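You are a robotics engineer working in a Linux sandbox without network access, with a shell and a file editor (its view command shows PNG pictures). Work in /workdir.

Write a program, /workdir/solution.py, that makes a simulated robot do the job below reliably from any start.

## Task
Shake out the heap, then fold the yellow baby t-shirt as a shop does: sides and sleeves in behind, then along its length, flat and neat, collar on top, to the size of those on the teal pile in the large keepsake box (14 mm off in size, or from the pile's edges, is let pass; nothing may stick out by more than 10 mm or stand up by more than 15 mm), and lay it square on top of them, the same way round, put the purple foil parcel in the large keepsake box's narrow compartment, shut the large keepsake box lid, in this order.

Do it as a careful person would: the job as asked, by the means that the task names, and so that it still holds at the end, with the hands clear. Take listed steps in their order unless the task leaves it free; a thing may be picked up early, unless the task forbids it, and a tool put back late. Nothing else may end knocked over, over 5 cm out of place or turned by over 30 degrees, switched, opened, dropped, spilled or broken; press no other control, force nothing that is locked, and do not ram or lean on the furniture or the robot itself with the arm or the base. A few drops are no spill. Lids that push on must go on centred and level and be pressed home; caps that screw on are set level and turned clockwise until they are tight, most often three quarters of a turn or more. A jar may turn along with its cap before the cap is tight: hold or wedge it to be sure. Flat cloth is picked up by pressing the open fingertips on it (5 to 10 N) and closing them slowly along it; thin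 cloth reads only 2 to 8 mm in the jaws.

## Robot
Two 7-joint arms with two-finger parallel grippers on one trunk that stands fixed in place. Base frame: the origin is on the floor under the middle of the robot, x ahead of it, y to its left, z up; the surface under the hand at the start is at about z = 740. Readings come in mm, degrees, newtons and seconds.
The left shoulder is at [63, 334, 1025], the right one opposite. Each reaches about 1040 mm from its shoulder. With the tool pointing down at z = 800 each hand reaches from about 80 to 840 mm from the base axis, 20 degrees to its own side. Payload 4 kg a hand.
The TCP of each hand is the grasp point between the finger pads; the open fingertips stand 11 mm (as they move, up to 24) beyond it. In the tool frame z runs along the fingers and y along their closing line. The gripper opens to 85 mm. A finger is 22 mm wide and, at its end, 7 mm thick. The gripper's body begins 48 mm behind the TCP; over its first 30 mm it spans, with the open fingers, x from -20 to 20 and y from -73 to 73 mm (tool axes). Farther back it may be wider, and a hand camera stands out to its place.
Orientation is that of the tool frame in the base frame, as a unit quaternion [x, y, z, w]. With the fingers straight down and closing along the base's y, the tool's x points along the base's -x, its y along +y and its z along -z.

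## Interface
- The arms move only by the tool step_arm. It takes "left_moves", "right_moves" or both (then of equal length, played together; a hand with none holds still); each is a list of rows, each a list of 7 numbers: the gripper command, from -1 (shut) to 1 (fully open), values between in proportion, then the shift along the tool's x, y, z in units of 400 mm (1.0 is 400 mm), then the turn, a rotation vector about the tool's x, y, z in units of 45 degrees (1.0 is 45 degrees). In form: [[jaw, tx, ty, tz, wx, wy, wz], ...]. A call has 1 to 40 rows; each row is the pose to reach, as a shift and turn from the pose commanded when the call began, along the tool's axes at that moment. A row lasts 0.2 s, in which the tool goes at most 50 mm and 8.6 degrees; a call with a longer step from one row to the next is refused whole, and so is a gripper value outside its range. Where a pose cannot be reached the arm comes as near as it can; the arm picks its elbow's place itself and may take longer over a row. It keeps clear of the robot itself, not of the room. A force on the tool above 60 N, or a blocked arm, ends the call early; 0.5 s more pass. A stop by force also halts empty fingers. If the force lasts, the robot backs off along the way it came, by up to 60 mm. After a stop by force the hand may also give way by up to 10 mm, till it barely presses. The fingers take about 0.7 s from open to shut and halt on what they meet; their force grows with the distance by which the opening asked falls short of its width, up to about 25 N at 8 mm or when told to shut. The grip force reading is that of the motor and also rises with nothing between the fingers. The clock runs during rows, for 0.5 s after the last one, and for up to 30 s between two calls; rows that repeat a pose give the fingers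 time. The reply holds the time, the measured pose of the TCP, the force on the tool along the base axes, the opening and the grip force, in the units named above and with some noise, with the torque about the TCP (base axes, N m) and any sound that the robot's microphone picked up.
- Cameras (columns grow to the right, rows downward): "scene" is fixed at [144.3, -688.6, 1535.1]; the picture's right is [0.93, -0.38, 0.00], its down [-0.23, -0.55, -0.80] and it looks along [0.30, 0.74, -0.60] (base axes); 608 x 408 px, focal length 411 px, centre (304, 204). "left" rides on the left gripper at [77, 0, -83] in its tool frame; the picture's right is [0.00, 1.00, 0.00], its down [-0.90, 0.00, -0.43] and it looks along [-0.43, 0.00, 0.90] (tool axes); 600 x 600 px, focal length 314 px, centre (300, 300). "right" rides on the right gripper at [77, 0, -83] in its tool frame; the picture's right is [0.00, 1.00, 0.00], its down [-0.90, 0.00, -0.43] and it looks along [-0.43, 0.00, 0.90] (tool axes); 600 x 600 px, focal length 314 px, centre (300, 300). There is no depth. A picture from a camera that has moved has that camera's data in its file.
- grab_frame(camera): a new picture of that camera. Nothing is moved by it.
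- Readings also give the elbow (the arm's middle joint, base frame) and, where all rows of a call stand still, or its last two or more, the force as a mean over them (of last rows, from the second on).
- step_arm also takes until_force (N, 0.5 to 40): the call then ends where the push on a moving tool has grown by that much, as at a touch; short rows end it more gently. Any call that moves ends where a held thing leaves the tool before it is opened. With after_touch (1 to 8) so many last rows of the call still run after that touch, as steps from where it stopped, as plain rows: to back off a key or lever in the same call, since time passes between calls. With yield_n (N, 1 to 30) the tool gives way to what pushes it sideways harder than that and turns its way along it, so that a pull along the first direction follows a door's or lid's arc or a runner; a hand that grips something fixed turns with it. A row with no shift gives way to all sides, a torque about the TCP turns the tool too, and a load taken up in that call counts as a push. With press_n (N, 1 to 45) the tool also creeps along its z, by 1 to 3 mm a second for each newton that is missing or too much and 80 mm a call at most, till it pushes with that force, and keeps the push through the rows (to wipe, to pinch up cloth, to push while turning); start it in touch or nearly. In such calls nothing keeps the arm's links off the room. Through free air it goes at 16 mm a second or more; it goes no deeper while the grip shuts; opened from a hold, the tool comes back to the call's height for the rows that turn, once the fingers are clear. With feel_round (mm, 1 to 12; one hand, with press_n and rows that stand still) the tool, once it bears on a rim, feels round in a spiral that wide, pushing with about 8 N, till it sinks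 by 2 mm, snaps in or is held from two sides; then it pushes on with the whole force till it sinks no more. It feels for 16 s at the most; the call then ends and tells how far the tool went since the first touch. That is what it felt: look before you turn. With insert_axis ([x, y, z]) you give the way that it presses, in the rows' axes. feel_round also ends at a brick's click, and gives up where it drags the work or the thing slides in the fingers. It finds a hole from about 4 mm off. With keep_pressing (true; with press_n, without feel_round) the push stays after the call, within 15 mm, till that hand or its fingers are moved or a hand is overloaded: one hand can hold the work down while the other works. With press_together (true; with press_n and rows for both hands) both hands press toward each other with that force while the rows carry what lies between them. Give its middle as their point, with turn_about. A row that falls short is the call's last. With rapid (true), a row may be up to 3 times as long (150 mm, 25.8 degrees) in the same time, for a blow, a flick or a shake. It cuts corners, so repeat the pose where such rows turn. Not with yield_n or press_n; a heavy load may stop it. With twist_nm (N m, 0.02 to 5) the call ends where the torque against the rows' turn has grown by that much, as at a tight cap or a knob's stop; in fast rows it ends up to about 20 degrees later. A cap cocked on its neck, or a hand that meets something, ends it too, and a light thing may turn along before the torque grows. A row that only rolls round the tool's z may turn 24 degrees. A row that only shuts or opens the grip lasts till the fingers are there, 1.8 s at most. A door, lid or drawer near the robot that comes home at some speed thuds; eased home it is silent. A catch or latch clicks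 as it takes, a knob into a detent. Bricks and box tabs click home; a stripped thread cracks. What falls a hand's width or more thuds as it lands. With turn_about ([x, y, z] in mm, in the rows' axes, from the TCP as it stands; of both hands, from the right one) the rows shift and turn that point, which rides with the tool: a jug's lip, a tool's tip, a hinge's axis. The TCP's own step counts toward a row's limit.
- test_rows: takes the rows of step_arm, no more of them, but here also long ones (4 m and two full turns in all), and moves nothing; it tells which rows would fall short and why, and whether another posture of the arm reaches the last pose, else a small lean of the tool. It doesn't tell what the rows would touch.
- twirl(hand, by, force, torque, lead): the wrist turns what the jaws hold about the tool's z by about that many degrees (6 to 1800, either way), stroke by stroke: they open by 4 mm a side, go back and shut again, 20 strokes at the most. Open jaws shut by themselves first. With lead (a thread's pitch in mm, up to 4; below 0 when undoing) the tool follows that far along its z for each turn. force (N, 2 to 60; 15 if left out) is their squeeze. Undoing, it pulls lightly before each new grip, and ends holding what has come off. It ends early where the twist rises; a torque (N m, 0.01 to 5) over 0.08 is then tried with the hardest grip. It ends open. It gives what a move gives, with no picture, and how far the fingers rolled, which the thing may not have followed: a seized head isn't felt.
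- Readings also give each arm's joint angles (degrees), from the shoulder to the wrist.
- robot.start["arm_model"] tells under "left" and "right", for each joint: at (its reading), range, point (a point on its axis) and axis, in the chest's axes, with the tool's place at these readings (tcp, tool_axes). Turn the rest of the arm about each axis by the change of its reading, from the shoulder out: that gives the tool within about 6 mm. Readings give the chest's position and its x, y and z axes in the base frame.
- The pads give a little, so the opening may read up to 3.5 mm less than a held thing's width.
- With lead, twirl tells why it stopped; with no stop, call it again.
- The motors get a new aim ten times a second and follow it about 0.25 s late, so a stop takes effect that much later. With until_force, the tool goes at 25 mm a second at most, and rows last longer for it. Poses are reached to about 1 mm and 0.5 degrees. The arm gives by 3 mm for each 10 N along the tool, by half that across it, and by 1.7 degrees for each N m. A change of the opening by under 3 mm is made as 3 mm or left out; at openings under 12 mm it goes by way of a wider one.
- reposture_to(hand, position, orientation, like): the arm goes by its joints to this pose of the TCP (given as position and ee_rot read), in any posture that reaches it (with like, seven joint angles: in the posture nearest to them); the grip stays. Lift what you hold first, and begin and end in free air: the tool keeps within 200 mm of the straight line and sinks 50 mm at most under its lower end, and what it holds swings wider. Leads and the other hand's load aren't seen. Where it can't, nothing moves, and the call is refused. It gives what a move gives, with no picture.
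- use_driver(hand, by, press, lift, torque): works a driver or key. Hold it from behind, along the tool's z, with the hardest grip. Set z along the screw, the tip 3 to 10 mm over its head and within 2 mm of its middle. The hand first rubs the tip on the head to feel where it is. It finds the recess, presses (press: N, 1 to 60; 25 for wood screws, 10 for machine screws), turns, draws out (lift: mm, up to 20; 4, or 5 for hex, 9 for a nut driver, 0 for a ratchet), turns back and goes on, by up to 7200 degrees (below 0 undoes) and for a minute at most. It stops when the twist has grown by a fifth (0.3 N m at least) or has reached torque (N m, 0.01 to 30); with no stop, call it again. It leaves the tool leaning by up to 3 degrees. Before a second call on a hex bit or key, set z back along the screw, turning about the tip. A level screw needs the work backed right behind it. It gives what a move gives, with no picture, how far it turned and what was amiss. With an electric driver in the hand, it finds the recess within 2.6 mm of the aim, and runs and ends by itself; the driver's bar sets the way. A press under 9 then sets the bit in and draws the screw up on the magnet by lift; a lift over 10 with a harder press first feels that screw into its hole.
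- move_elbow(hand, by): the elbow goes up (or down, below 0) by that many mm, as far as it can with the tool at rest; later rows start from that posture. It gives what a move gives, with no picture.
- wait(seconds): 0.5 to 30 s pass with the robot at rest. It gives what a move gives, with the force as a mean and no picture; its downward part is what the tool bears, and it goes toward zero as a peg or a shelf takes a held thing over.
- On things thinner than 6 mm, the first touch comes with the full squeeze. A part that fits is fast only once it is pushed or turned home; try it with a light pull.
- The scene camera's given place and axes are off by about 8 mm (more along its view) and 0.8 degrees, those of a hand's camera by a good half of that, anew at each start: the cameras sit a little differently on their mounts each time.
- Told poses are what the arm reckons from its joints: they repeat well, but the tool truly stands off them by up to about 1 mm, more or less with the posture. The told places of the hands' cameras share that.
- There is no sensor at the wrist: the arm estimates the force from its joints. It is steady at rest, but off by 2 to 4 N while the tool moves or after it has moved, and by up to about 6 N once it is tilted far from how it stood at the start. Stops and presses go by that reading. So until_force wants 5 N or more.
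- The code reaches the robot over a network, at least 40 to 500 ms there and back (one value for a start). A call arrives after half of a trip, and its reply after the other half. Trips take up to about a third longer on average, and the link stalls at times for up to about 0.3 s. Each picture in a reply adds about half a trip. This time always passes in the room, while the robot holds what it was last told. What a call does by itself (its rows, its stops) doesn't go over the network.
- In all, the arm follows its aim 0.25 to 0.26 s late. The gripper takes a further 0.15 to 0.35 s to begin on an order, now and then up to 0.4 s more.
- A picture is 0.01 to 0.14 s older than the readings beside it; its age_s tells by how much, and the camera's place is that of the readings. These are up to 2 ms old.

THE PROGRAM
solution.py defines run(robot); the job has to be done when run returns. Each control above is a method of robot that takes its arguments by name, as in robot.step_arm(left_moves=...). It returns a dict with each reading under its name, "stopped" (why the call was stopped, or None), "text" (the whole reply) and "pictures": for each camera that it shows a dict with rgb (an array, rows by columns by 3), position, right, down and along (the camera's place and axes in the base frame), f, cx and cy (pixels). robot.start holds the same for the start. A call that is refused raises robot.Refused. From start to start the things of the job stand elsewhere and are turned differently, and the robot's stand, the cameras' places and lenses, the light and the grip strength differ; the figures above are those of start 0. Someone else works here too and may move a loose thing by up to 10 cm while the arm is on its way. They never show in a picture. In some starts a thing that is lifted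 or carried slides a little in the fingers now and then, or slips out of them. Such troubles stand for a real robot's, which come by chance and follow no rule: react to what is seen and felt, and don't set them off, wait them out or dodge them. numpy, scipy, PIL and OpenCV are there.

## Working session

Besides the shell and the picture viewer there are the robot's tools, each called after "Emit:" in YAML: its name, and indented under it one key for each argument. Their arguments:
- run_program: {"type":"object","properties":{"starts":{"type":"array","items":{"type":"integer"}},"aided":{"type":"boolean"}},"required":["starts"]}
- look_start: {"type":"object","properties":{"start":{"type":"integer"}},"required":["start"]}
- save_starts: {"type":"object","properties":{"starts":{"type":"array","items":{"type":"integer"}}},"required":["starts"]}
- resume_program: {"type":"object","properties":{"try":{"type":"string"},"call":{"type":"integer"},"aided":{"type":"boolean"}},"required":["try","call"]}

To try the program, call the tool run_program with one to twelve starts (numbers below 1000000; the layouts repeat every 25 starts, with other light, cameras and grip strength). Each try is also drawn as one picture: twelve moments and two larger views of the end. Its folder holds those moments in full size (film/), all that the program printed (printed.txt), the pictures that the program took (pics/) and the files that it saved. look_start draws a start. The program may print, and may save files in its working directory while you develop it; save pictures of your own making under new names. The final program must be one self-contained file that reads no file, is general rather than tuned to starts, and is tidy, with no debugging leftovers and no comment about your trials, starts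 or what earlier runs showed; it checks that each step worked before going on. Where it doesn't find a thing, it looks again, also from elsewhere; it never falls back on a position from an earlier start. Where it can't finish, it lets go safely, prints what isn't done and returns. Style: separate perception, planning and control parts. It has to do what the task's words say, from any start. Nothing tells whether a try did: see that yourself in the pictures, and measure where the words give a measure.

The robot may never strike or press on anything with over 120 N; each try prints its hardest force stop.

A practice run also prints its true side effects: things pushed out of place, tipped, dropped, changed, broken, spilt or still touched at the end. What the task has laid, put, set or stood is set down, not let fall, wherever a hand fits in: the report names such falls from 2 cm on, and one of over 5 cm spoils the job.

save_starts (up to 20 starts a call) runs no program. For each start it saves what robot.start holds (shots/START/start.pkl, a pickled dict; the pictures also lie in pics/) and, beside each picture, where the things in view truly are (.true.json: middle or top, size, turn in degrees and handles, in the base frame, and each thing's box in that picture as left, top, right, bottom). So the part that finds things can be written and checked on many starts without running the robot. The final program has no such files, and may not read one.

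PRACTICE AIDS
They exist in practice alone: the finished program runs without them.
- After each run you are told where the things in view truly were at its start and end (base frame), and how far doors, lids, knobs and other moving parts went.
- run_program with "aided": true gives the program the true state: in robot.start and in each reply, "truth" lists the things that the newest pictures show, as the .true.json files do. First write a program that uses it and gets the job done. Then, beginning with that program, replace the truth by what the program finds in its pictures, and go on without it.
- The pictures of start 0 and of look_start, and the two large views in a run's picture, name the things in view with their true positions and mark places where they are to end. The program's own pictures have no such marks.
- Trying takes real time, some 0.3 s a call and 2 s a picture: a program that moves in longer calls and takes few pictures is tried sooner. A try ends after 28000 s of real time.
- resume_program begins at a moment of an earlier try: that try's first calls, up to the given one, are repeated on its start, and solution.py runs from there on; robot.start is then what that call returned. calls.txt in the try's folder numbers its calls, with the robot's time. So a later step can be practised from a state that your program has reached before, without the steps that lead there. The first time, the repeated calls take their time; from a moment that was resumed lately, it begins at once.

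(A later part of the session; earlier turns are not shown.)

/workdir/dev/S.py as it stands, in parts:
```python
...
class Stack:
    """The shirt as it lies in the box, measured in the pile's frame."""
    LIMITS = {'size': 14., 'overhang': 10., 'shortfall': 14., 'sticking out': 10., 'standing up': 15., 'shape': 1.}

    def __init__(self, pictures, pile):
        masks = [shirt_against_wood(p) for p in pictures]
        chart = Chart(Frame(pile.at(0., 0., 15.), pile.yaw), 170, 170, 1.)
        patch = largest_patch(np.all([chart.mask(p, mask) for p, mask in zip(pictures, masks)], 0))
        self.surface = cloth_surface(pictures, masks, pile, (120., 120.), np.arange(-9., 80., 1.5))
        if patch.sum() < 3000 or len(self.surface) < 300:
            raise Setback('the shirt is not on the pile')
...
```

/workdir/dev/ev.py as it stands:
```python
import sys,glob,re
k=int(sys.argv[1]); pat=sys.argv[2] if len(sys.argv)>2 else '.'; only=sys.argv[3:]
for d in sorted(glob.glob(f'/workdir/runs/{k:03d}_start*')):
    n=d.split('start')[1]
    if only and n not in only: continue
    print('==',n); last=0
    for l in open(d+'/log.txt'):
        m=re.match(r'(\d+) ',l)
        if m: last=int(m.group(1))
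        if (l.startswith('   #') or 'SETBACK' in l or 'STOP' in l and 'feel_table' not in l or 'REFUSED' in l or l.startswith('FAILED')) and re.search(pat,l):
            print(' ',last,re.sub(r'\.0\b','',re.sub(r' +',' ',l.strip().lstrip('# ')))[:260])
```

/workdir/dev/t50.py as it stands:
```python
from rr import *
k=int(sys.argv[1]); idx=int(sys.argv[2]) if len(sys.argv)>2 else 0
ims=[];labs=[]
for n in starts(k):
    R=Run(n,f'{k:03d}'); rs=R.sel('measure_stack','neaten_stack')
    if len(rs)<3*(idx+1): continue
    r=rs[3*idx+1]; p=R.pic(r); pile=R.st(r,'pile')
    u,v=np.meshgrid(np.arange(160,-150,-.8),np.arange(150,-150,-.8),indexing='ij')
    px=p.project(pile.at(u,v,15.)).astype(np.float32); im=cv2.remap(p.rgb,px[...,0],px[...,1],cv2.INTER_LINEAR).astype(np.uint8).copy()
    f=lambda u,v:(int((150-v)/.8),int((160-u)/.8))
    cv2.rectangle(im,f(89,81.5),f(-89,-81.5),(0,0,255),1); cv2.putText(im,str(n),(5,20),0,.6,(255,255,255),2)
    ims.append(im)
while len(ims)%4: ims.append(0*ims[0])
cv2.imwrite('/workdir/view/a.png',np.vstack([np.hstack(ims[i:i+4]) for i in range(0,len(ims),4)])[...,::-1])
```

Emit:
run_program:
  starts: [4300,4301,4302,4303,4305,4309,4311,4314,4315,4316,4319,4323]
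  aided: true

```text
start 4300: the program ran to its end; ended at 637 s after 234 calls; force stops 0; side effects: none; picture: runs/035_start4300/film.png
truly, at the start (base frame, mm): yellow baby t-shirt middle [531.0, -338.0, 772.0], its own corners (two of the hem, then the upper outer ends) [[483.0, -292.0, 742.0], [507.0, -327.0, 742.0], [501.0, -426.0, 745.0], [613.0, -281.0, 741.0]], the middle of its top edge [594.0, -405.0, 749.0], 25% lying open; purple foil parcel middle [548.0, 708.0, 758.0], turned 36.0 degrees; large keepsake box's narrow compartment top [505.0, -117.0, 782.0], turned -94.0 degrees; large keepsake box lid middle [668.0, -27.0, 942.0], turned to 102.0 degrees (shut 0.0, open 102.0)
truly, at the end (base frame, mm): yellow baby t-shirt middle [576.0, 396.0, 748.0], its own corners (two of the hem, then the upper outer ends) [[525.0, 435.0, 741.0], [662.0, 568.0, 742.0], [453.0, 541.0, 744.0], [637.0, 184.0, 750.0]], the middle of its top edge [471.0, 323.0, 742.0], 67% lying open; purple foil parcel middle [548.0, 708.0, 758.0], turned 36.0 degrees; large keepsake box's narrow compartment top [505.0, -117.0, 782.0], turned -94.0 degrees; large keepsake box lid middle [668.0, -27.0, 942.0], turned to 102.0 degrees (shut 0.0, open 102.0); folded teal t-shirt middle [511.0, 16.0, 774.0], turned -94.0 degrees; folded teal t-shirt middle [515.0, 12.0, 754.0], turned -94.0 degrees; large keepsake box middle [512.0, -16.0, 782.0], turned -94.0 degrees; blue printed napkin middle [591.0, 952.0, 756.0], its own corners [[493.0, 878.0, 741.0], [495.0, 971.0, 741.0], [658.0, 961.0, 740.0], [612.0, 872.0, 753.0]], 26% lying open
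truly, parts that move: large keepsake box lid turns from 0 (shut) to 102 (open) degrees: 102 at the start, 102 to 102 on the way, 102 at the end
stack ['overhang', 'shortfall']
FAILED again Setback('the shirt could not be spread flat')

start 4301: the program ran to its end; ended at 615 s after 237 calls; force stops 0; side effects: none; picture: runs/035_start4301/film.png
truly, at the start (base frame, mm): yellow baby t-shirt middle [590.0, -591.0, 772.0], its own corners (two of the hem, then the upper outer ends) [[558.0, -533.0, 742.0], [570.0, -574.0, 742.0], [535.0, -667.0, 745.0], [685.0, -561.0, 741.0]], the middle of its top edge [630.0, -674.0, 749.0], 25% lying open; purple foil parcel middle [514.0, 462.0, 758.0], turned -50.0 degrees; large keepsake box's narrow compartment top [547.0, -316.0, 782.0], turned -107.0 degrees; large keepsake box lid middle [726.0, -264.0, 942.0], turned to 102.0 degrees (shut 0.0, open 102.0)
truly, at the end (base frame, mm): yellow baby t-shirt middle [581.0, 209.0, 751.0], its own corners (two of the hem, then the upper outer ends) [[450.0, 367.0, 748.0], [410.0, 108.0, 745.0], [672.0, 16.0, 749.0], [671.0, 364.0, 741.0]], the middle of its top edge [609.0, 187.0, 742.0], 67% lying open; purple foil parcel middle [514.0, 462.0, 758.0], turned -50.0 degrees; large keepsake box's narrow compartment top [547.0, -316.0, 782.0], turned -107.0 degrees; large keepsake box lid middle [726.0, -264.0, 942.0], turned to 102.0 degrees (shut 0.0, open 102.0); folded teal t-shirt middle [583.0, -187.0, 774.0], turned -107.0 degrees; large keepsake box middle [577.0, -219.0, 782.0], turned -107.0 degrees
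truly, parts that move: large keepsake box lid turns from 0 (shut) to 102 (open) degrees: 102 at the start, 102 to 102 on the way, 102 at the end
stack []
FAILED again Setback('the shirt could not be spread flat')

start 4302: the program ran to its end; ended at 661 s after 246 calls; force stops 0; side effects: none; picture: runs/035_start4302/film.png
truly, at the start (base frame, mm): yellow baby t-shirt middle [479.0, -527.0, 772.0], its own corners (two of the hem, then the upper outer ends) [[447.0, -468.0, 742.0], [459.0, -509.0, 742.0], [424.0, -602.0, 745.0], [574.0, -496.0, 741.0]], the middle of its top edge [519.0, -608.0, 749.0], 24% lying open; purple foil parcel middle [560.0, 490.0, 758.0], turned -177.0 degrees; large keepsake box's narrow compartment top [616.0, -281.0, 782.0], turned -85.0 degrees; large keepsake box lid middle [762.0, -165.0, 942.0], turned to 102.0 degrees (shut 0.0, open 102.0)
truly, at the end (base frame, mm): yellow baby t-shirt middle [596.0, 178.0, 755.0], its own corners (two of the hem, then the upper outer ends) [[609.0, 297.0, 747.0], [578.0, 246.0, 763.0], [569.0, 147.0, 742.0], [475.0, 176.0, 747.0]], the middle of its top edge [548.0, 114.0, 782.0], 38% lying open; purple foil parcel middle [560.0, 490.0, 758.0], turned -177.0 degrees; large keepsake box's narrow compartment top [616.0, -281.0, 782.0], turned -85.0 degrees; large keepsake box lid middle [762.0, -165.0, 942.0], turned to 102.0 degrees (shut 0.0, open 102.0); folded teal t-shirt middle [600.0, -148.0, 774.0], turned -84.0 degrees; folded teal t-shirt middle [606.0, -144.0, 754.0], turned -85.0 degrees; large keepsake box middle [606.0, -180.0, 782.0], turned -85.0 degrees
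truly, parts that move: large keepsake box lid turns from 0 (shut) to 102 (open) degrees: 102 at the start, 102 to 102 on the way, 102 at the end
stack []
FAILED again Setback('the shirt could not be spread flat')

start 4303: the program ran to its end; ended at 710 s after 260 calls; force stops 0; side effects: none; picture: runs/035_start4303/film.png
truly, at the start (base frame, mm): yellow baby t-shirt middle [444.0, -505.0, 772.0], its own corners (two of the hem, then the upper outer ends) [[418.0, -444.0, 742.0], [426.0, -486.0, 742.0], [383.0, -575.0, 745.0], [542.0, -484.0, 741.0]], the middle of its top edge [477.0, -591.0, 749.0], 25% lying open; purple foil parcel middle [482.0, 519.0, 758.0], turned -99.0 degrees; large keepsake box's narrow compartment top [497.0, -208.0, 782.0], turned -117.0 degrees; large keepsake box lid middle [682.0, -188.0, 942.0], turned to 102.0 degrees (shut 0.0, open 102.0)
truly, at the end (base frame, mm): yellow baby t-shirt middle [550.0, 301.0, 750.0], its own corners (two of the hem, then the upper outer ends) [[623.0, 89.0, 744.0], [447.0, 248.0, 748.0], [590.0, 485.0, 742.0], [461.0, 264.0, 749.0]], the middle of its top edge [581.0, 417.0, 759.0], 38% lying open; large keepsake box's narrow compartment top [497.0, -208.0, 782.0], turned -117.0 degrees; large keepsake box lid middle [682.0, -188.0, 942.0], turned to 102.0 degrees (shut 0.0, open 102.0); folded teal t-shirt middle [554.0, -88.0, 774.0], turned -116.0 degrees; folded teal t-shirt middle [557.0, -94.0, 754.0], turned -117.0 degrees; large keepsake box middle [542.0, -118.0, 782.0], turned -117.0 degrees
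truly, parts that move: large keepsake box lid turns from 0 (shut) to 102 (open) degrees: 102 at the start, 102 to 102 on the way, 102 at the end
stack ['overhang']
FAILED again Setback('the shirt could not be spread flat')

start 4305: the program ran to its end; ended at 611 s after 221 calls; force stops 0; side effects: none; picture: runs/035_start4305/film.png
truly, at the start (base frame, mm): yellow baby t-shirt middle [561.0, -514.0, 772.0], its own corners (two of the hem, then the upper outer ends) [[551.0, -448.0, 742.0], [548.0, -491.0, 742.0], [484.0, -567.0, 745.0], [661.0, -517.0, 741.0]], the middle of its top edge [572.0, -605.0, 749.0], 25% lying open; purple foil parcel middle [464.0, 485.0, 758.0], turned 50.0 degrees; large keepsake box's narrow compartment top [577.0, -266.0, 782.0], turned -63.0 degrees; large keepsake box lid middle [670.0, -104.0, 942.0], turned to 102.0 degrees (shut 0.0, open 102.0)
truly, at the end (base frame, mm): yellow baby t-shirt middle [519.0, 205.0, 744.0], its own corners (two of the hem, then the upper outer ends) [[638.0, 383.0, 751.0], [730.0, 155.0, 752.0], [507.0, -4.0, 744.0], [367.0, 331.0, 744.0]], the middle of its top edge [371.0, 149.0, 742.0], 97% lying open; purple foil parcel middle [464.0, 485.0, 758.0], turned 50.0 degrees; large keepsake box's narrow compartment top [577.0, -266.0, 782.0], turned -63.0 degrees; large keepsake box lid middle [670.0, -104.0, 942.0], turned to 102.0 degrees (shut 0.0, open 102.0); folded teal t-shirt middle [513.0, -149.0, 774.0], turned -62.0 degrees; large keepsake box middle [531.0, -176.0, 782.0], turned -63.0 degrees
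truly, parts that move: large keepsake box lid turns from 0 (shut) to 102 (open) degrees: 102 at the start, 102 to 102 on the way, 102 at the end
stack ['overhang', 'shortfall', 'sticking out']

start 4309: the program ran to its end; ended at 456 s after 157 calls; force stops 0; side effects: none; picture: runs/035_start4309/film.png
truly, at the start (base frame, mm): yellow baby t-shirt middle [534.0, -493.0, 772.0], its own corners (two of the hem, then the upper outer ends) [[504.0, -433.0, 742.0], [514.0, -474.0, 742.0], [475.0, -566.0, 745.0], [630.0, -467.0, 741.0]], the middle of its top edge [570.0, -577.0, 749.0], 25% lying open; purple foil parcel middle [591.0, 515.0, 758.0], turned -87.0 degrees; large keepsake box's narrow compartment top [597.0, -270.0, 782.0], turned -97.0 degrees; large keepsake box lid middle [765.0, -189.0, 942.0], turned to 102.0 degrees (shut 0.0, open 102.0)
truly, at the end (base frame, mm): yellow baby t-shirt middle [612.0, 186.0, 745.0], its own corners (two of the hem, then the upper outer ends) [[795.0, 304.0, 755.0], [760.0, 73.0, 753.0], [513.0, -4.0, 745.0], [561.0, 345.0, 741.0]], the middle of its top edge [454.0, 197.0, 742.0], 96% lying open; purple foil parcel middle [591.0, 515.0, 758.0], turned -87.0 degrees; large keepsake box's narrow compartment top [597.0, -270.0, 782.0], turned -97.0 degrees; large keepsake box lid middle [765.0, -189.0, 942.0], turned to 102.0 degrees (shut 0.0, open 102.0)
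truly, parts that move: large keepsake box lid turns from 0 (shut) to 102 (open) degrees: 102 at the start, 102 to 102 on the way, 102 at the end
FAILED stack_shirt Setback('the shirt could not be folded')

start 4311: the program ran to its end; ended at 633 s after 238 calls; force stops 0; side effects: none; picture: runs/035_start4311/film.png
truly, at the start (base frame, mm): yellow baby t-shirt middle [557.0, -712.0, 772.0], its own corners (two of the hem, then the upper outer ends) [[515.0, -661.0, 742.0], [534.0, -698.0, 742.0], [518.0, -796.0, 745.0], [645.0, -663.0, 741.0]], the middle of its top edge [613.0, -784.0, 749.0], 25% lying open; purple foil parcel middle [523.0, 241.0, 758.0], turned 82.0 degrees; large keepsake box's narrow compartment top [584.0, -511.0, 782.0], turned -89.0 degrees; large keepsake box lid middle [738.0, -407.0, 942.0], turned to 102.0 degrees (shut 0.0, open 102.0)
truly, at the end (base frame, mm): yellow baby t-shirt middle [615.0, -8.0, 751.0], its own corners (two of the hem, then the upper outer ends) [[566.0, -145.0, 743.0], [569.0, -141.0, 742.0], [488.0, 31.0, 745.0], [623.0, 72.0, 771.0]], the middle of its top edge [659.0, 113.0, 743.0], 58% lying open; purple foil parcel middle [523.0, 241.0, 758.0], turned 82.0 degrees; large keepsake box's narrow compartment top [584.0, -511.0, 782.0], turned -89.0 degrees; large keepsake box lid middle [738.0, -407.0, 942.0], turned to 102.0 degrees (shut 0.0, open 102.0); folded teal t-shirt middle [579.0, -378.0, 774.0], turned -89.0 degrees; folded teal t-shirt middle [584.0, -378.0, 754.0], turned -89.0 degrees; large keepsake box middle [582.0, -410.0, 782.0], turned -89.0 degrees
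truly, parts that move: large keepsake box lid turns from 0 (shut) to 102 (open) degrees: 102 at the start, 102 to 102 on the way, 102 at the end
stack []
FAILED again Setback('the shirt could not be spread flat')

start 4314: the program ran to its end; ended at 500 s after 191 calls; force stops 0; side effects: none; picture: runs/035_start4314/film.png
truly, at the start (base frame, mm): yellow baby t-shirt middle [399.0, -679.0, 772.0], its own corners (two of the hem, then the upper outer ends) [[377.0, -616.0, 742.0], [382.0, -659.0, 742.0], [332.0, -744.0, 745.0], [498.0, -666.0, 741.0]], the middle of its top edge [424.0, -767.0, 749.0], 24% lying open; purple foil parcel middle [423.0, 278.0, 758.0], turned 43.0 degrees; large keepsake box's narrow compartment top [415.0, -444.0, 782.0], turned -74.0 degrees; large keepsake box lid middle [538.0, -304.0, 942.0], turned to 102.0 degrees (shut 0.0, open 102.0); large keepsake box middle [387.0, -347.0, 782.0], turned -74.0 degrees; folded teal t-shirt middle [376.0, -317.0, 774.0], turned -74.0 degrees; folded teal t-shirt middle [380.0, -311.0, 754.0], turned -74.0 degrees
truly, at the end (base frame, mm): yellow baby t-shirt middle [390.0, 0.0, 755.0], its own corners (two of the hem, then the upper outer ends) [[549.0, 39.0, 766.0], [392.0, 48.0, 770.0], [254.0, -71.0, 741.0], [352.0, 108.0, 748.0]], the middle of its top edge [300.0, 19.0, 748.0], 43% lying open; purple foil parcel middle [423.0, 278.0, 758.0], turned 43.0 degrees; large keepsake box's narrow compartment top [415.0, -444.0, 782.0], turned -74.0 degrees; large keepsake box lid middle [538.0, -304.0, 942.0], turned to 102.0 degrees (shut 0.0, open 102.0); folded teal t-shirt middle [376.0, -317.0, 774.0], turned -74.0 degrees; folded teal t-shirt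 middle [380.0, -311.0, 754.0], turned -74.0 degrees; large keepsake box middle [387.0, -347.0, 782.0], turned -74.0 degrees
truly, parts that move: large keepsake box lid turns from 0 (shut) to 102 (open) degrees: 102 at the start, 102 to 102 on the way, 102 at the end
FAILED stack_shirt Setback('the shirt could not be folded')
FAILED again Setback('the shirt could not be spread flat')

start 4315: the program ran to its end; ended at 695 s after 248 calls; force stops 0; side effects: none; picture: runs/035_start4315/film.png
truly, at the start (base frame, mm): yellow baby t-shirt middle [598.0, -505.0, 772.0], its own corners (two of the hem, then the upper outer ends) [[557.0, -454.0, 742.0], [576.0, -492.0, 742.0], [557.0, -589.0, 745.0], [687.0, -459.0, 741.0]], the middle of its top edge [652.0, -579.0, 749.0], 25% lying open; purple foil parcel middle [625.0, 472.0, 758.0], turned -156.0 degrees; large keepsake box's narrow compartment top [613.0, -282.0, 782.0], turned -92.0 degrees; large keepsake box lid middle [773.0, -187.0, 942.0], turned to 102.0 degrees (shut 0.0, open 102.0)
truly, at the end (base frame, mm): yellow baby t-shirt middle [624.0, 208.0, 748.0], its own corners (two of the hem, then the upper outer ends) [[701.0, 381.0, 743.0], [516.0, 225.0, 756.0], [679.0, 18.0, 741.0], [523.0, 348.0, 743.0]], the middle of its top edge [546.0, 131.0, 743.0], 54% lying open; purple foil parcel middle [625.0, 472.0, 758.0], turned -156.0 degrees; large keepsake box's narrow compartment top [613.0, -282.0, 782.0], turned -92.0 degrees; large keepsake box lid middle [773.0, -187.0, 942.0], turned to 102.0 degrees (shut 0.0, open 102.0); folded teal t-shirt middle [615.0, -149.0, 774.0], turned -92.0 degrees; folded teal t-shirt middle [619.0, -151.0, 754.0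], turned -93.0 degrees; large keepsake box middle [617.0, -181.0, 782.0], turned -92.0 degrees
truly, parts that move: large keepsake box lid turns from 0 (shut) to 102 (open) degrees: 102 at the start, 102 to 102 on the way, 102 at the end
stack []
FAILED again Setback('the shirt could not be spread flat')

start 4316: the program ran to its end; ended at 454 s after 206 calls; force stops 0; side effects: none; picture: runs/035_start4316/film.png
truly, at the start (base frame, mm): yellow baby t-shirt middle [347.0, -197.0, 772.0], its own corners (two of the hem, then the upper outer ends) [[297.0, -154.0, 742.0], [322.0, -188.0, 742.0], [322.0, -287.0, 745.0], [425.0, -136.0, 741.0]], the middle of its top edge [413.0, -260.0, 749.0], 25% lying open; purple foil parcel middle [375.0, 815.0, 758.0], turned -73.0 degrees; large keepsake box's narrow compartment top [435.0, 45.0, 782.0], turned -88.0 degrees; large keepsake box lid middle [588.0, 151.0, 942.0], turned to 102.0 degrees (shut 0.0, open 102.0)
truly, at the end (base frame, mm): yellow baby t-shirt middle [475.0, 537.0, 751.0], its own corners (two of the hem, then the upper outer ends) [[306.0, 550.0, 755.0], [302.0, 470.0, 751.0], [532.0, 458.0, 741.0], [492.0, 602.0, 741.0]], the middle of its top edge [615.0, 536.0, 742.0], 52% lying open; purple foil parcel middle [375.0, 815.0, 758.0], turned -73.0 degrees; large keepsake box's narrow compartment top [435.0, 45.0, 782.0], turned -88.0 degrees; large keepsake box lid middle [588.0, 151.0, 942.0], turned to 102.0 degrees (shut 0.0, open 102.0); folded teal t-shirt middle [428.0, 178.0, 774.0], turned -88.0 degrees; folded teal t-shirt middle [434.0, 179.0, 754.0], turned -89.0 degrees; large keepsake box middle [432.0, 146.0, 782.0], turned -88.0 degrees
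truly, parts that move: large keepsake box lid turns from 0 (shut) to 102 (open) degrees: 102 at the start, 102 to 102 on the way, 102 at the end
stack []
FAILED again Setback('the shirt could not be spread flat')

start 4319: the program ran to its end; ended at 320 s after 126 calls; force stops 0; side effects: none; picture: runs/035_start4319/film.png
truly, at the start (base frame, mm): yellow baby t-shirt middle [487.0, -445.0, 772.0], its own corners (two of the hem, then the upper outer ends) [[433.0, -406.0, 742.0], [461.0, -438.0, 742.0], [469.0, -537.0, 745.0], [560.0, -377.0, 741.0]], the middle of its top edge [558.0, -503.0, 749.0], 25% lying open; purple foil parcel middle [494.0, 595.0, 758.0], turned -172.0 degrees; large keepsake box's narrow compartment top [555.0, -176.0, 782.0], turned -74.0 degrees; large keepsake box lid middle [677.0, -35.0, 942.0], turned to 102.0 degrees (shut 0.0, open 102.0)
truly, at the end (base frame, mm): yellow baby t-shirt middle [511.0, 308.0, 744.0], its own corners (two of the hem, then the upper outer ends) [[673.0, 454.0, 753.0], [692.0, 210.0, 746.0], [440.0, 104.0, 743.0], [416.0, 486.0, 750.0]], the middle of its top edge [349.0, 296.0, 742.0], 96% lying open; purple foil parcel middle [494.0, 595.0, 758.0], turned -172.0 degrees; large keepsake box's narrow compartment top [555.0, -176.0, 782.0], turned -74.0 degrees; large keepsake box lid middle [677.0, -35.0, 942.0], turned to 102.0 degrees (shut 0.0, open 102.0)
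truly, parts that move: large keepsake box lid turns from 0 (shut) to 102 (open) degrees: 102 at the start, 102 to 102 on the way, 102 at the end
FAILED stack_shirt Setback('the shirt could not be folded')

start 4323: the program ran to its end; ended at 742 s after 282 calls; force stops 0; side effects: none; picture: runs/035_start4323/film.png
truly, at the start (base frame, mm): yellow baby t-shirt middle [465.0, -517.0, 772.0], its own corners (two of the hem, then the upper outer ends) [[441.0, -455.0, 742.0], [448.0, -497.0, 742.0], [400.0, -584.0, 745.0], [563.0, -500.0, 741.0]], the middle of its top edge [493.0, -604.0, 749.0], 25% lying open; purple foil parcel middle [586.0, 418.0, 758.0], turned -58.0 degrees; large keepsake box's narrow compartment top [636.0, -292.0, 782.0], turned -69.0 degrees; large keepsake box lid middle [744.0, -140.0, 942.0], turned to 102.0 degrees (shut 0.0, open 102.0)
truly, at the end (base frame, mm): yellow baby t-shirt middle [560.0, 157.0, 743.0], its own corners (two of the hem, then the upper outer ends) [[691.0, 329.0, 749.0], [769.0, 100.0, 752.0], [539.0, -58.0, 744.0], [415.0, 318.0, 751.0]], the middle of its top edge [410.0, 104.0, 742.0], 99% lying open; purple foil parcel middle [587.0, 421.0, 758.0], turned -56.0 degrees; large keepsake box's narrow compartment top [636.0, -292.0, 782.0], turned -69.0 degrees; large keepsake box lid middle [744.0, -140.0, 942.0], turned to 102.0 degrees (shut 0.0, open 102.0); folded teal t-shirt middle [584.0, -169.0, 774.0], turned -68.0 degrees; folded teal t-shirt middle [588.0, -162.0, 754.0], turned -69.0 degrees; large keepsake box middle [599.0, -197.0, 782.0], turned -69.0 degrees
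truly, parts that move: large keepsake box lid turns from 0 (shut) to 102 (open) degrees: 102 at the start, 102 to 102 on the way, 102 at the end
stack ['overhang']
FAILED again Setback('the shirt could not be spread flat')
```

```bash
cd /workdir/dev; python3 ev.py 035 "__init__ \('bounds|SETBACK|T (laid|released|stack)|smooth_collar " | sed -e "s/'overhang'/oh/; s/'shortfall'/sf/; s/'sticking out'/so/; s/'standing up'/su/; s/own .* neck/neck/; s/teal .*//" | awk '/^==/{print; n=0; next} /T stack/{ if(n++>0) next } {print}' | cut -c1-230; python3 t50.py 035
```

```text
== 4300
  116 T laid corners [[-72, 65, 18], [-54, -90, 14], [57, -73, 9], [50, 72, 14]] neck [40, 16, 16] top 40 
  118 T released corners [[-75, 63, 19], [-53, -89, 12], [101, -68, 2], [87, 65, 5]] neck [80, 16, 14] top 34 
  121 smooth_collar done
  128 __init__ ('bounds', [[-74, -88], [102, 77]], 'top', 33, 'level', 22.5, {'size': 2, oh: 13, sf: 15, so: 8, su: 13, 'shape': 0.8})
  128 T stack corners [[-75, 63, 19], [-53, -89, 12], [101, -68, 2], [87, 65, 5]] neck [80, 16, 14] top 34 
  136 __init__ ('bounds', [[-74, -87], [102, 78]], 'top', 30, 'level', 19.5, {'size': 2, oh: 13, sf: 15, so: 8, su: 10.5, 'shape': 0.8})
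  142 __init__ ('bounds', [[-75, -86], [102, 78]], 'top', 30, 'level', 21, {'size': 1, oh: 13, sf: 14, so: 7, su: 10, 'shape': 0.8})
== 4301
  122 T laid corners [[-70, -83, 22], [50, -76, 12], [53, 73, 15], [-82, 72, 19]] neck [31, 13, 27] top 36 
  124 T released corners [[-74, -84, 16], [83, -74, 16], [80, 63, 13], [-84, 72, 16]] neck [74, 16, 12] top 33 
  127 smooth_collar done
  134 __init__ ('bounds', [[-84, -87], [86, 74]], 'top', 34.5, 'level', 22.5, {'size': 8, oh: 5.5, sf: 7.5, so: 8, su: 14.5, 'shape': 0.6})
  134 T stack corners [[-74, -84, 16], [83, -74, 16], [80, 63, 13], [-84, 72, 16]] neck [74, 16, 12] top 33 
  142 __init__ ('bounds', [[-85, -85], [85, 76]], 'top', 27, 'level', 21, {'size': 8, oh: 3.5, sf: 5.5, so: 5, su: 7, 'shape': 0.5})
  148 __init__ ('bounds', [[-86, -86], [85, 76]], 'top', 28.5, 'level', 22.5, {'size': 7, oh: 4.5, sf: 5.5, so: 6.8, su: 8.5, 'shape': 0.6})
== 4302
  120 T laid corners [[-74, 74, 10], [-66, -77, 5], [53, -63, 12], [48, 70, 6]] neck [32, 9, 32] top 38 
  122 T released corners [[-75, 74, 8], [-75, -69, 10], [81, -61, 13], [90, 66, 5]] neck [73, 4, 16] top 36 
  125 smooth_collar done
  131 __init__ ('bounds', [[-78, -79], [87, 76]], 'top', 36, 'level', 24, {'size': 13, oh: -2, sf: 11, so: 6, su: 16, 'shape': 0.6})
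  131 T stack corners [[-75, 74, 8], [-75, -69, 10], [81, -61, 12], [90, 66, 5]] neck [73, 4, 16] top 36 
  140 __init__ ('bounds', [[-79, -80], [87, 75]], 'top', 31.5, 'level', 22.5, {'size': 12, oh: -1.5, sf: 10, so: 5, su: 11.5, 'shape': 0.6})
  146 __init__ ('bounds', [[-80, -80], [87, 75]], 'top', 30, 'level', 22.5, {'size': 11, oh: -1.5, sf: 9, so: 5, su: 10, 'shape': 0.6})
== 4303
  120 T laid corners [[-76, -62, 24], [55, -60, 6], [53, 64, 1], [-59, 99, 8]] neck [37, 15, 22] top 36 
  122 T released corners [[-78, -62, 22], [77, -61, 4], [88, 60, 12], [-60, 98, 6]] neck [77, 8, 29] top 38 
  125 smooth_collar done
  131 __init__ ('bounds', [[-85, -68], [94, 95]], 'top', 34.5, 'level', 27, {'size': 1, oh: 13.5, sf: 13.5, so: 9, su: 14.5, 'shape': 0.9})
  131 T stack corners [[-78, -62, 22], [77, -61, 4], [99, 49, 18], [-60, 98, 6]] neck [83, 9, 22] top 32 
  140 __init__ ('bounds', [[-84, -69], [93, 94]], 'top', 31.5, 'level', 25.5, {'size': 1, oh: 12.5, sf: 12.5, so: 8, su: 11.5, 'shape': 0.8})
  146 __init__ ('bounds', [[-83, -70], [93, 94]], 'top', 31.5, 'level', 25.5, {'size': 2, oh: 12.5, sf: 11.5, so: 8, su: 11.5, 'shape': 0.8})
== 4305
  125 T laid corners [[-56, 87, 5], [-77, -63, 8], [48, -74, 11], [55, 64, 12]] neck [34, -12, 18] top 40 
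  127 T released corners [[-48, 93, 9], [-74, -64, 14], [89, -73, 5], [103, 57, 8]] neck [94, -8, 14] top 32 
  130 smooth_collar done
  136 __init__ ('bounds', [[-73, -73], [105, 91]], 'top', 31.5, 'level', 24, {'size': 1, oh: 16, sf: 16, so: 13, su: 11.5, 'shape': 1})
  136 T stack corners [[-48, 93, 9], [-73, -63, 14], [89, -73, 5], [103, 57, 8]] neck [96, -7, 12] top 31 
  142 __init__ ('bounds', [[-73, -73], [106, 91]], 'top', 31.5, 'level', 24, {'size': 1, oh: 17, sf: 16, so: 13, su: 11.5, 'shape': 1})
  148 SETBACK None
  157 __init__ ('bounds', [[-71, -72], [103, 95]], 'top', 31.5, 'level', 24, {'size': 4, oh: 14, sf: 18, so: 11.9, su: 11.5, 'shape': 1})
  160 SETBACK None
== 4309
  92 SETBACK Setback('the shirt slipped from a hand') ['stack_shirt', 'new', 'fold_side', 'new', 'turn_over', 'carry_cloth']
  101 T stack corners [[-201, 285, -42], [142, 287, -33], [136, 463, -40], [-117, 480, -34]] neck [-199, 332, -42] top -9 
== 4311
  125 T laid corners [[-67, 79, 19], [-74, -75, 17], [55, -62, 8], [50, 70, 5]] neck [39, -10, 17] top 41 
  127 T released corners [[-69, 79, 17], [-78, -75, 15], [90, -60, 19], [76, 71, 13]] neck [83, -12, 15] top 38 
  129 smooth_collar done
  136 __init__ ('bounds', [[-80, -78], [96, 81]], 'top', 37.5, 'level', 25.5, {'size': 4, oh: 7, sf: 9, so: 9.6, su: 17.5, 'shape': 0.8})
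  136 T stack corners [[-69, 79, 17], [-78, -75, 15], [90, -60, 19], [76, 71, 13]] neck [84, -13, 13] top 38 
  145 __init__ ('bounds', [[-82, -76], [95, 80]], 'top', 31.5, 'level', 22.5, {'size': 7, oh: 6, sf: 7, so: 8, su: 11.5, 'shape': 0.7})
  151 __init__ ('bounds', [[-82, -76], [95, 79]], 'top', 33, 'level', 24, {'size': 8, oh: 6, sf: 7, so: 7, su: 13, 'shape': 0.7})
  157 SETBACK None
== 4314
  93 SETBACK Setback('the shirt could not be spread flat') ['stack_shirt', 'spread_shirt']
  102 T stack corners [[41, 455, -39], [16, 254, -38], [282, 177, -36], [331, 377, -36]] neck [357, 282, -27] top -9 
  181 SETBACK Setback('a move ended early: stopped in row 18 (right hand): the held thing left the tool; the commanded pose is now the measured one') ['spread_shirt', 'new', 'lay_by_hem', 'lay_by_edge', 'shake_and_lay', 'carry_clo
== 4315
  122 T laid corners [[-70, -83, 20], [51, -75, 7], [47, 70, 15], [-68, 81, 17]] neck [32, 6, 21] top 38 
  124 T released corners [[-74, -84, 12], [80, -68, 3], [75, 64, 12], [-73, 81, 16]] neck [71, 1, 17] top 36 
  127 smooth_collar done
  133 __init__ ('bounds', [[-82, -85], [84, 81]], 'top', 33, 'level', 22.5, {'size': 12, oh: 3.5, sf: 7, so: 3, su: 13, 'shape': 0.6})
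  133 T stack corners [[-74, -84, 12], [76, -73, 11], [75, 66, 11], [-73, 81, 16]] neck [79, 5, 13] top 34 
  142 __init__ ('bounds', [[-84, -88], [82, 80]], 'top', 30, 'level', 22.5, {'size': 12, oh: 6.5, sf: 7, so: 5, su: 10, 'shape': 0.6})
  148 __init__ ('bounds', [[-83, -88], [82, 80]], 'top', 30, 'level', 22.5, {'size': 13, oh: 6.5, sf: 7, so: 5, su: 10, 'shape': 0.6})
== 4316
  125 T laid corners [[-74, 71, 18], [-71, -73, 12], [52, -68, 10], [42, 72, 14]] neck [36, 0, 22] top 45 
  127 T released corners [[-76, 70, 16], [-72, -73, 11], [93, -68, 11], [93, 59, 4]] neck [74, -3, 14] top 35 
  129 smooth_collar done
  135 __init__ ('bounds', [[-75, -77], [93, 78]], 'top', 33, 'level', 19.5, {'size': 10, oh: 4, sf: 14, so: 5, su: 13.5, 'shape': 0.6})
  135 T stack corners [[-76, 70, 16], [-72, -73, 11], [93, -68, 11], [93, 59, 4]] neck [75, -3, 15] top 35 
  143 __init__ ('bounds', [[-77, -77], [93, 78]], 'top', 30, 'level', 21, {'size': 8, oh: 4, sf: 12, so: 6, su: 10, 'shape': 0.6})
  149 __init__ ('bounds', [[-76, -77], [93, 77]], 'top', 31.5, 'level', 22.5, {'size': 9, oh: 4, sf: 13, so: 5, su: 11.5, 'shape': 0.5})
  164 SETBACK Setback('a move ended early: out of reach') ['spread_shirt', 'new', 'lay_by_ends', 'take_end', 'take_cloth', 'pinch', 'play']
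  174 SETBACK Setback('a move ended early: out of reach') ['spread_shirt', 'new', 'lay_by_ends', 'take_end', 'take_cloth', 'travel', 'play']
  182 SETBACK Setback('a move ended early: out of reach') ['spread_shirt', 'new', 'lay_by_ends', 'take_end', 'take_cloth', 'travel', 'play']
  190 SETBACK Setback('a move ended early: out of reach') ['spread_shirt', 'new', 'lay_by_ends', 'take_end', 'take_cloth', 'travel', 'play']
  199 SETBACK Setback('a move ended early: out of reach') ['spread_shirt', 'new', 'lay_by_ends', 'take_end', 'take_cloth', 'pinch', 'play']
== 4319
  95 SETBACK Setback('the shirt could not be spread flat') ['stack_shirt', 'spread_shirt']
  104 T stack corners [[18, 495, -41], [-30, 248, -31], [182, 129, -40], [276, 504, -34]] neck [120, 344, -37] top -19 
== 4323
  138 T laid corners [[-67, 63, 19], [-73, -77, 20], [43, -69, 10], [53, 53, 5]] neck [35, 18, 20] top 44 
  140 T released corners [[-71, 61, 19], [-74, -77, 11], [82, -73, 12], [83, 55, 5]] neck [76, 21, 19] top 41 
  143 smooth_collar done
  149 __init__ ('bounds', [[-74, -79], [100, 71]], 'top', 40.5, 'level', 25.5, {'size': 13, oh: 11, sf: 15, so: 4, su: 20.5, 'shape': 0.7})
  149 T stack corners [[-71, 59, 14], [-72, -77, 7], [82, -73, 12], [82, 57, 7]] neck [84, 25, 20] top 41 
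  158 __init__ ('bounds', [[-76, -79], [101, 72]], 'top', 36, 'level', 25.5, {'size': 12, oh: 12, sf: 13, so: 5, su: 16, 'shape': 0.7})
  166 __init__ ('bounds', [[-76, -78], [100, 72]], 'top', 34.5, 'level', 25.5, {'size': 13, oh: 11, sf: 13, so: 3.6, su: 14.5, 'shape': 0.7})
  172 __init__ ('bounds', [[-76, -79], [101, 72]], 'top', 34.5, 'level', 25.5, {'size': 12, oh: 12, sf: 13, so: 4, su: 14.5, 'shape': 0.7})
```

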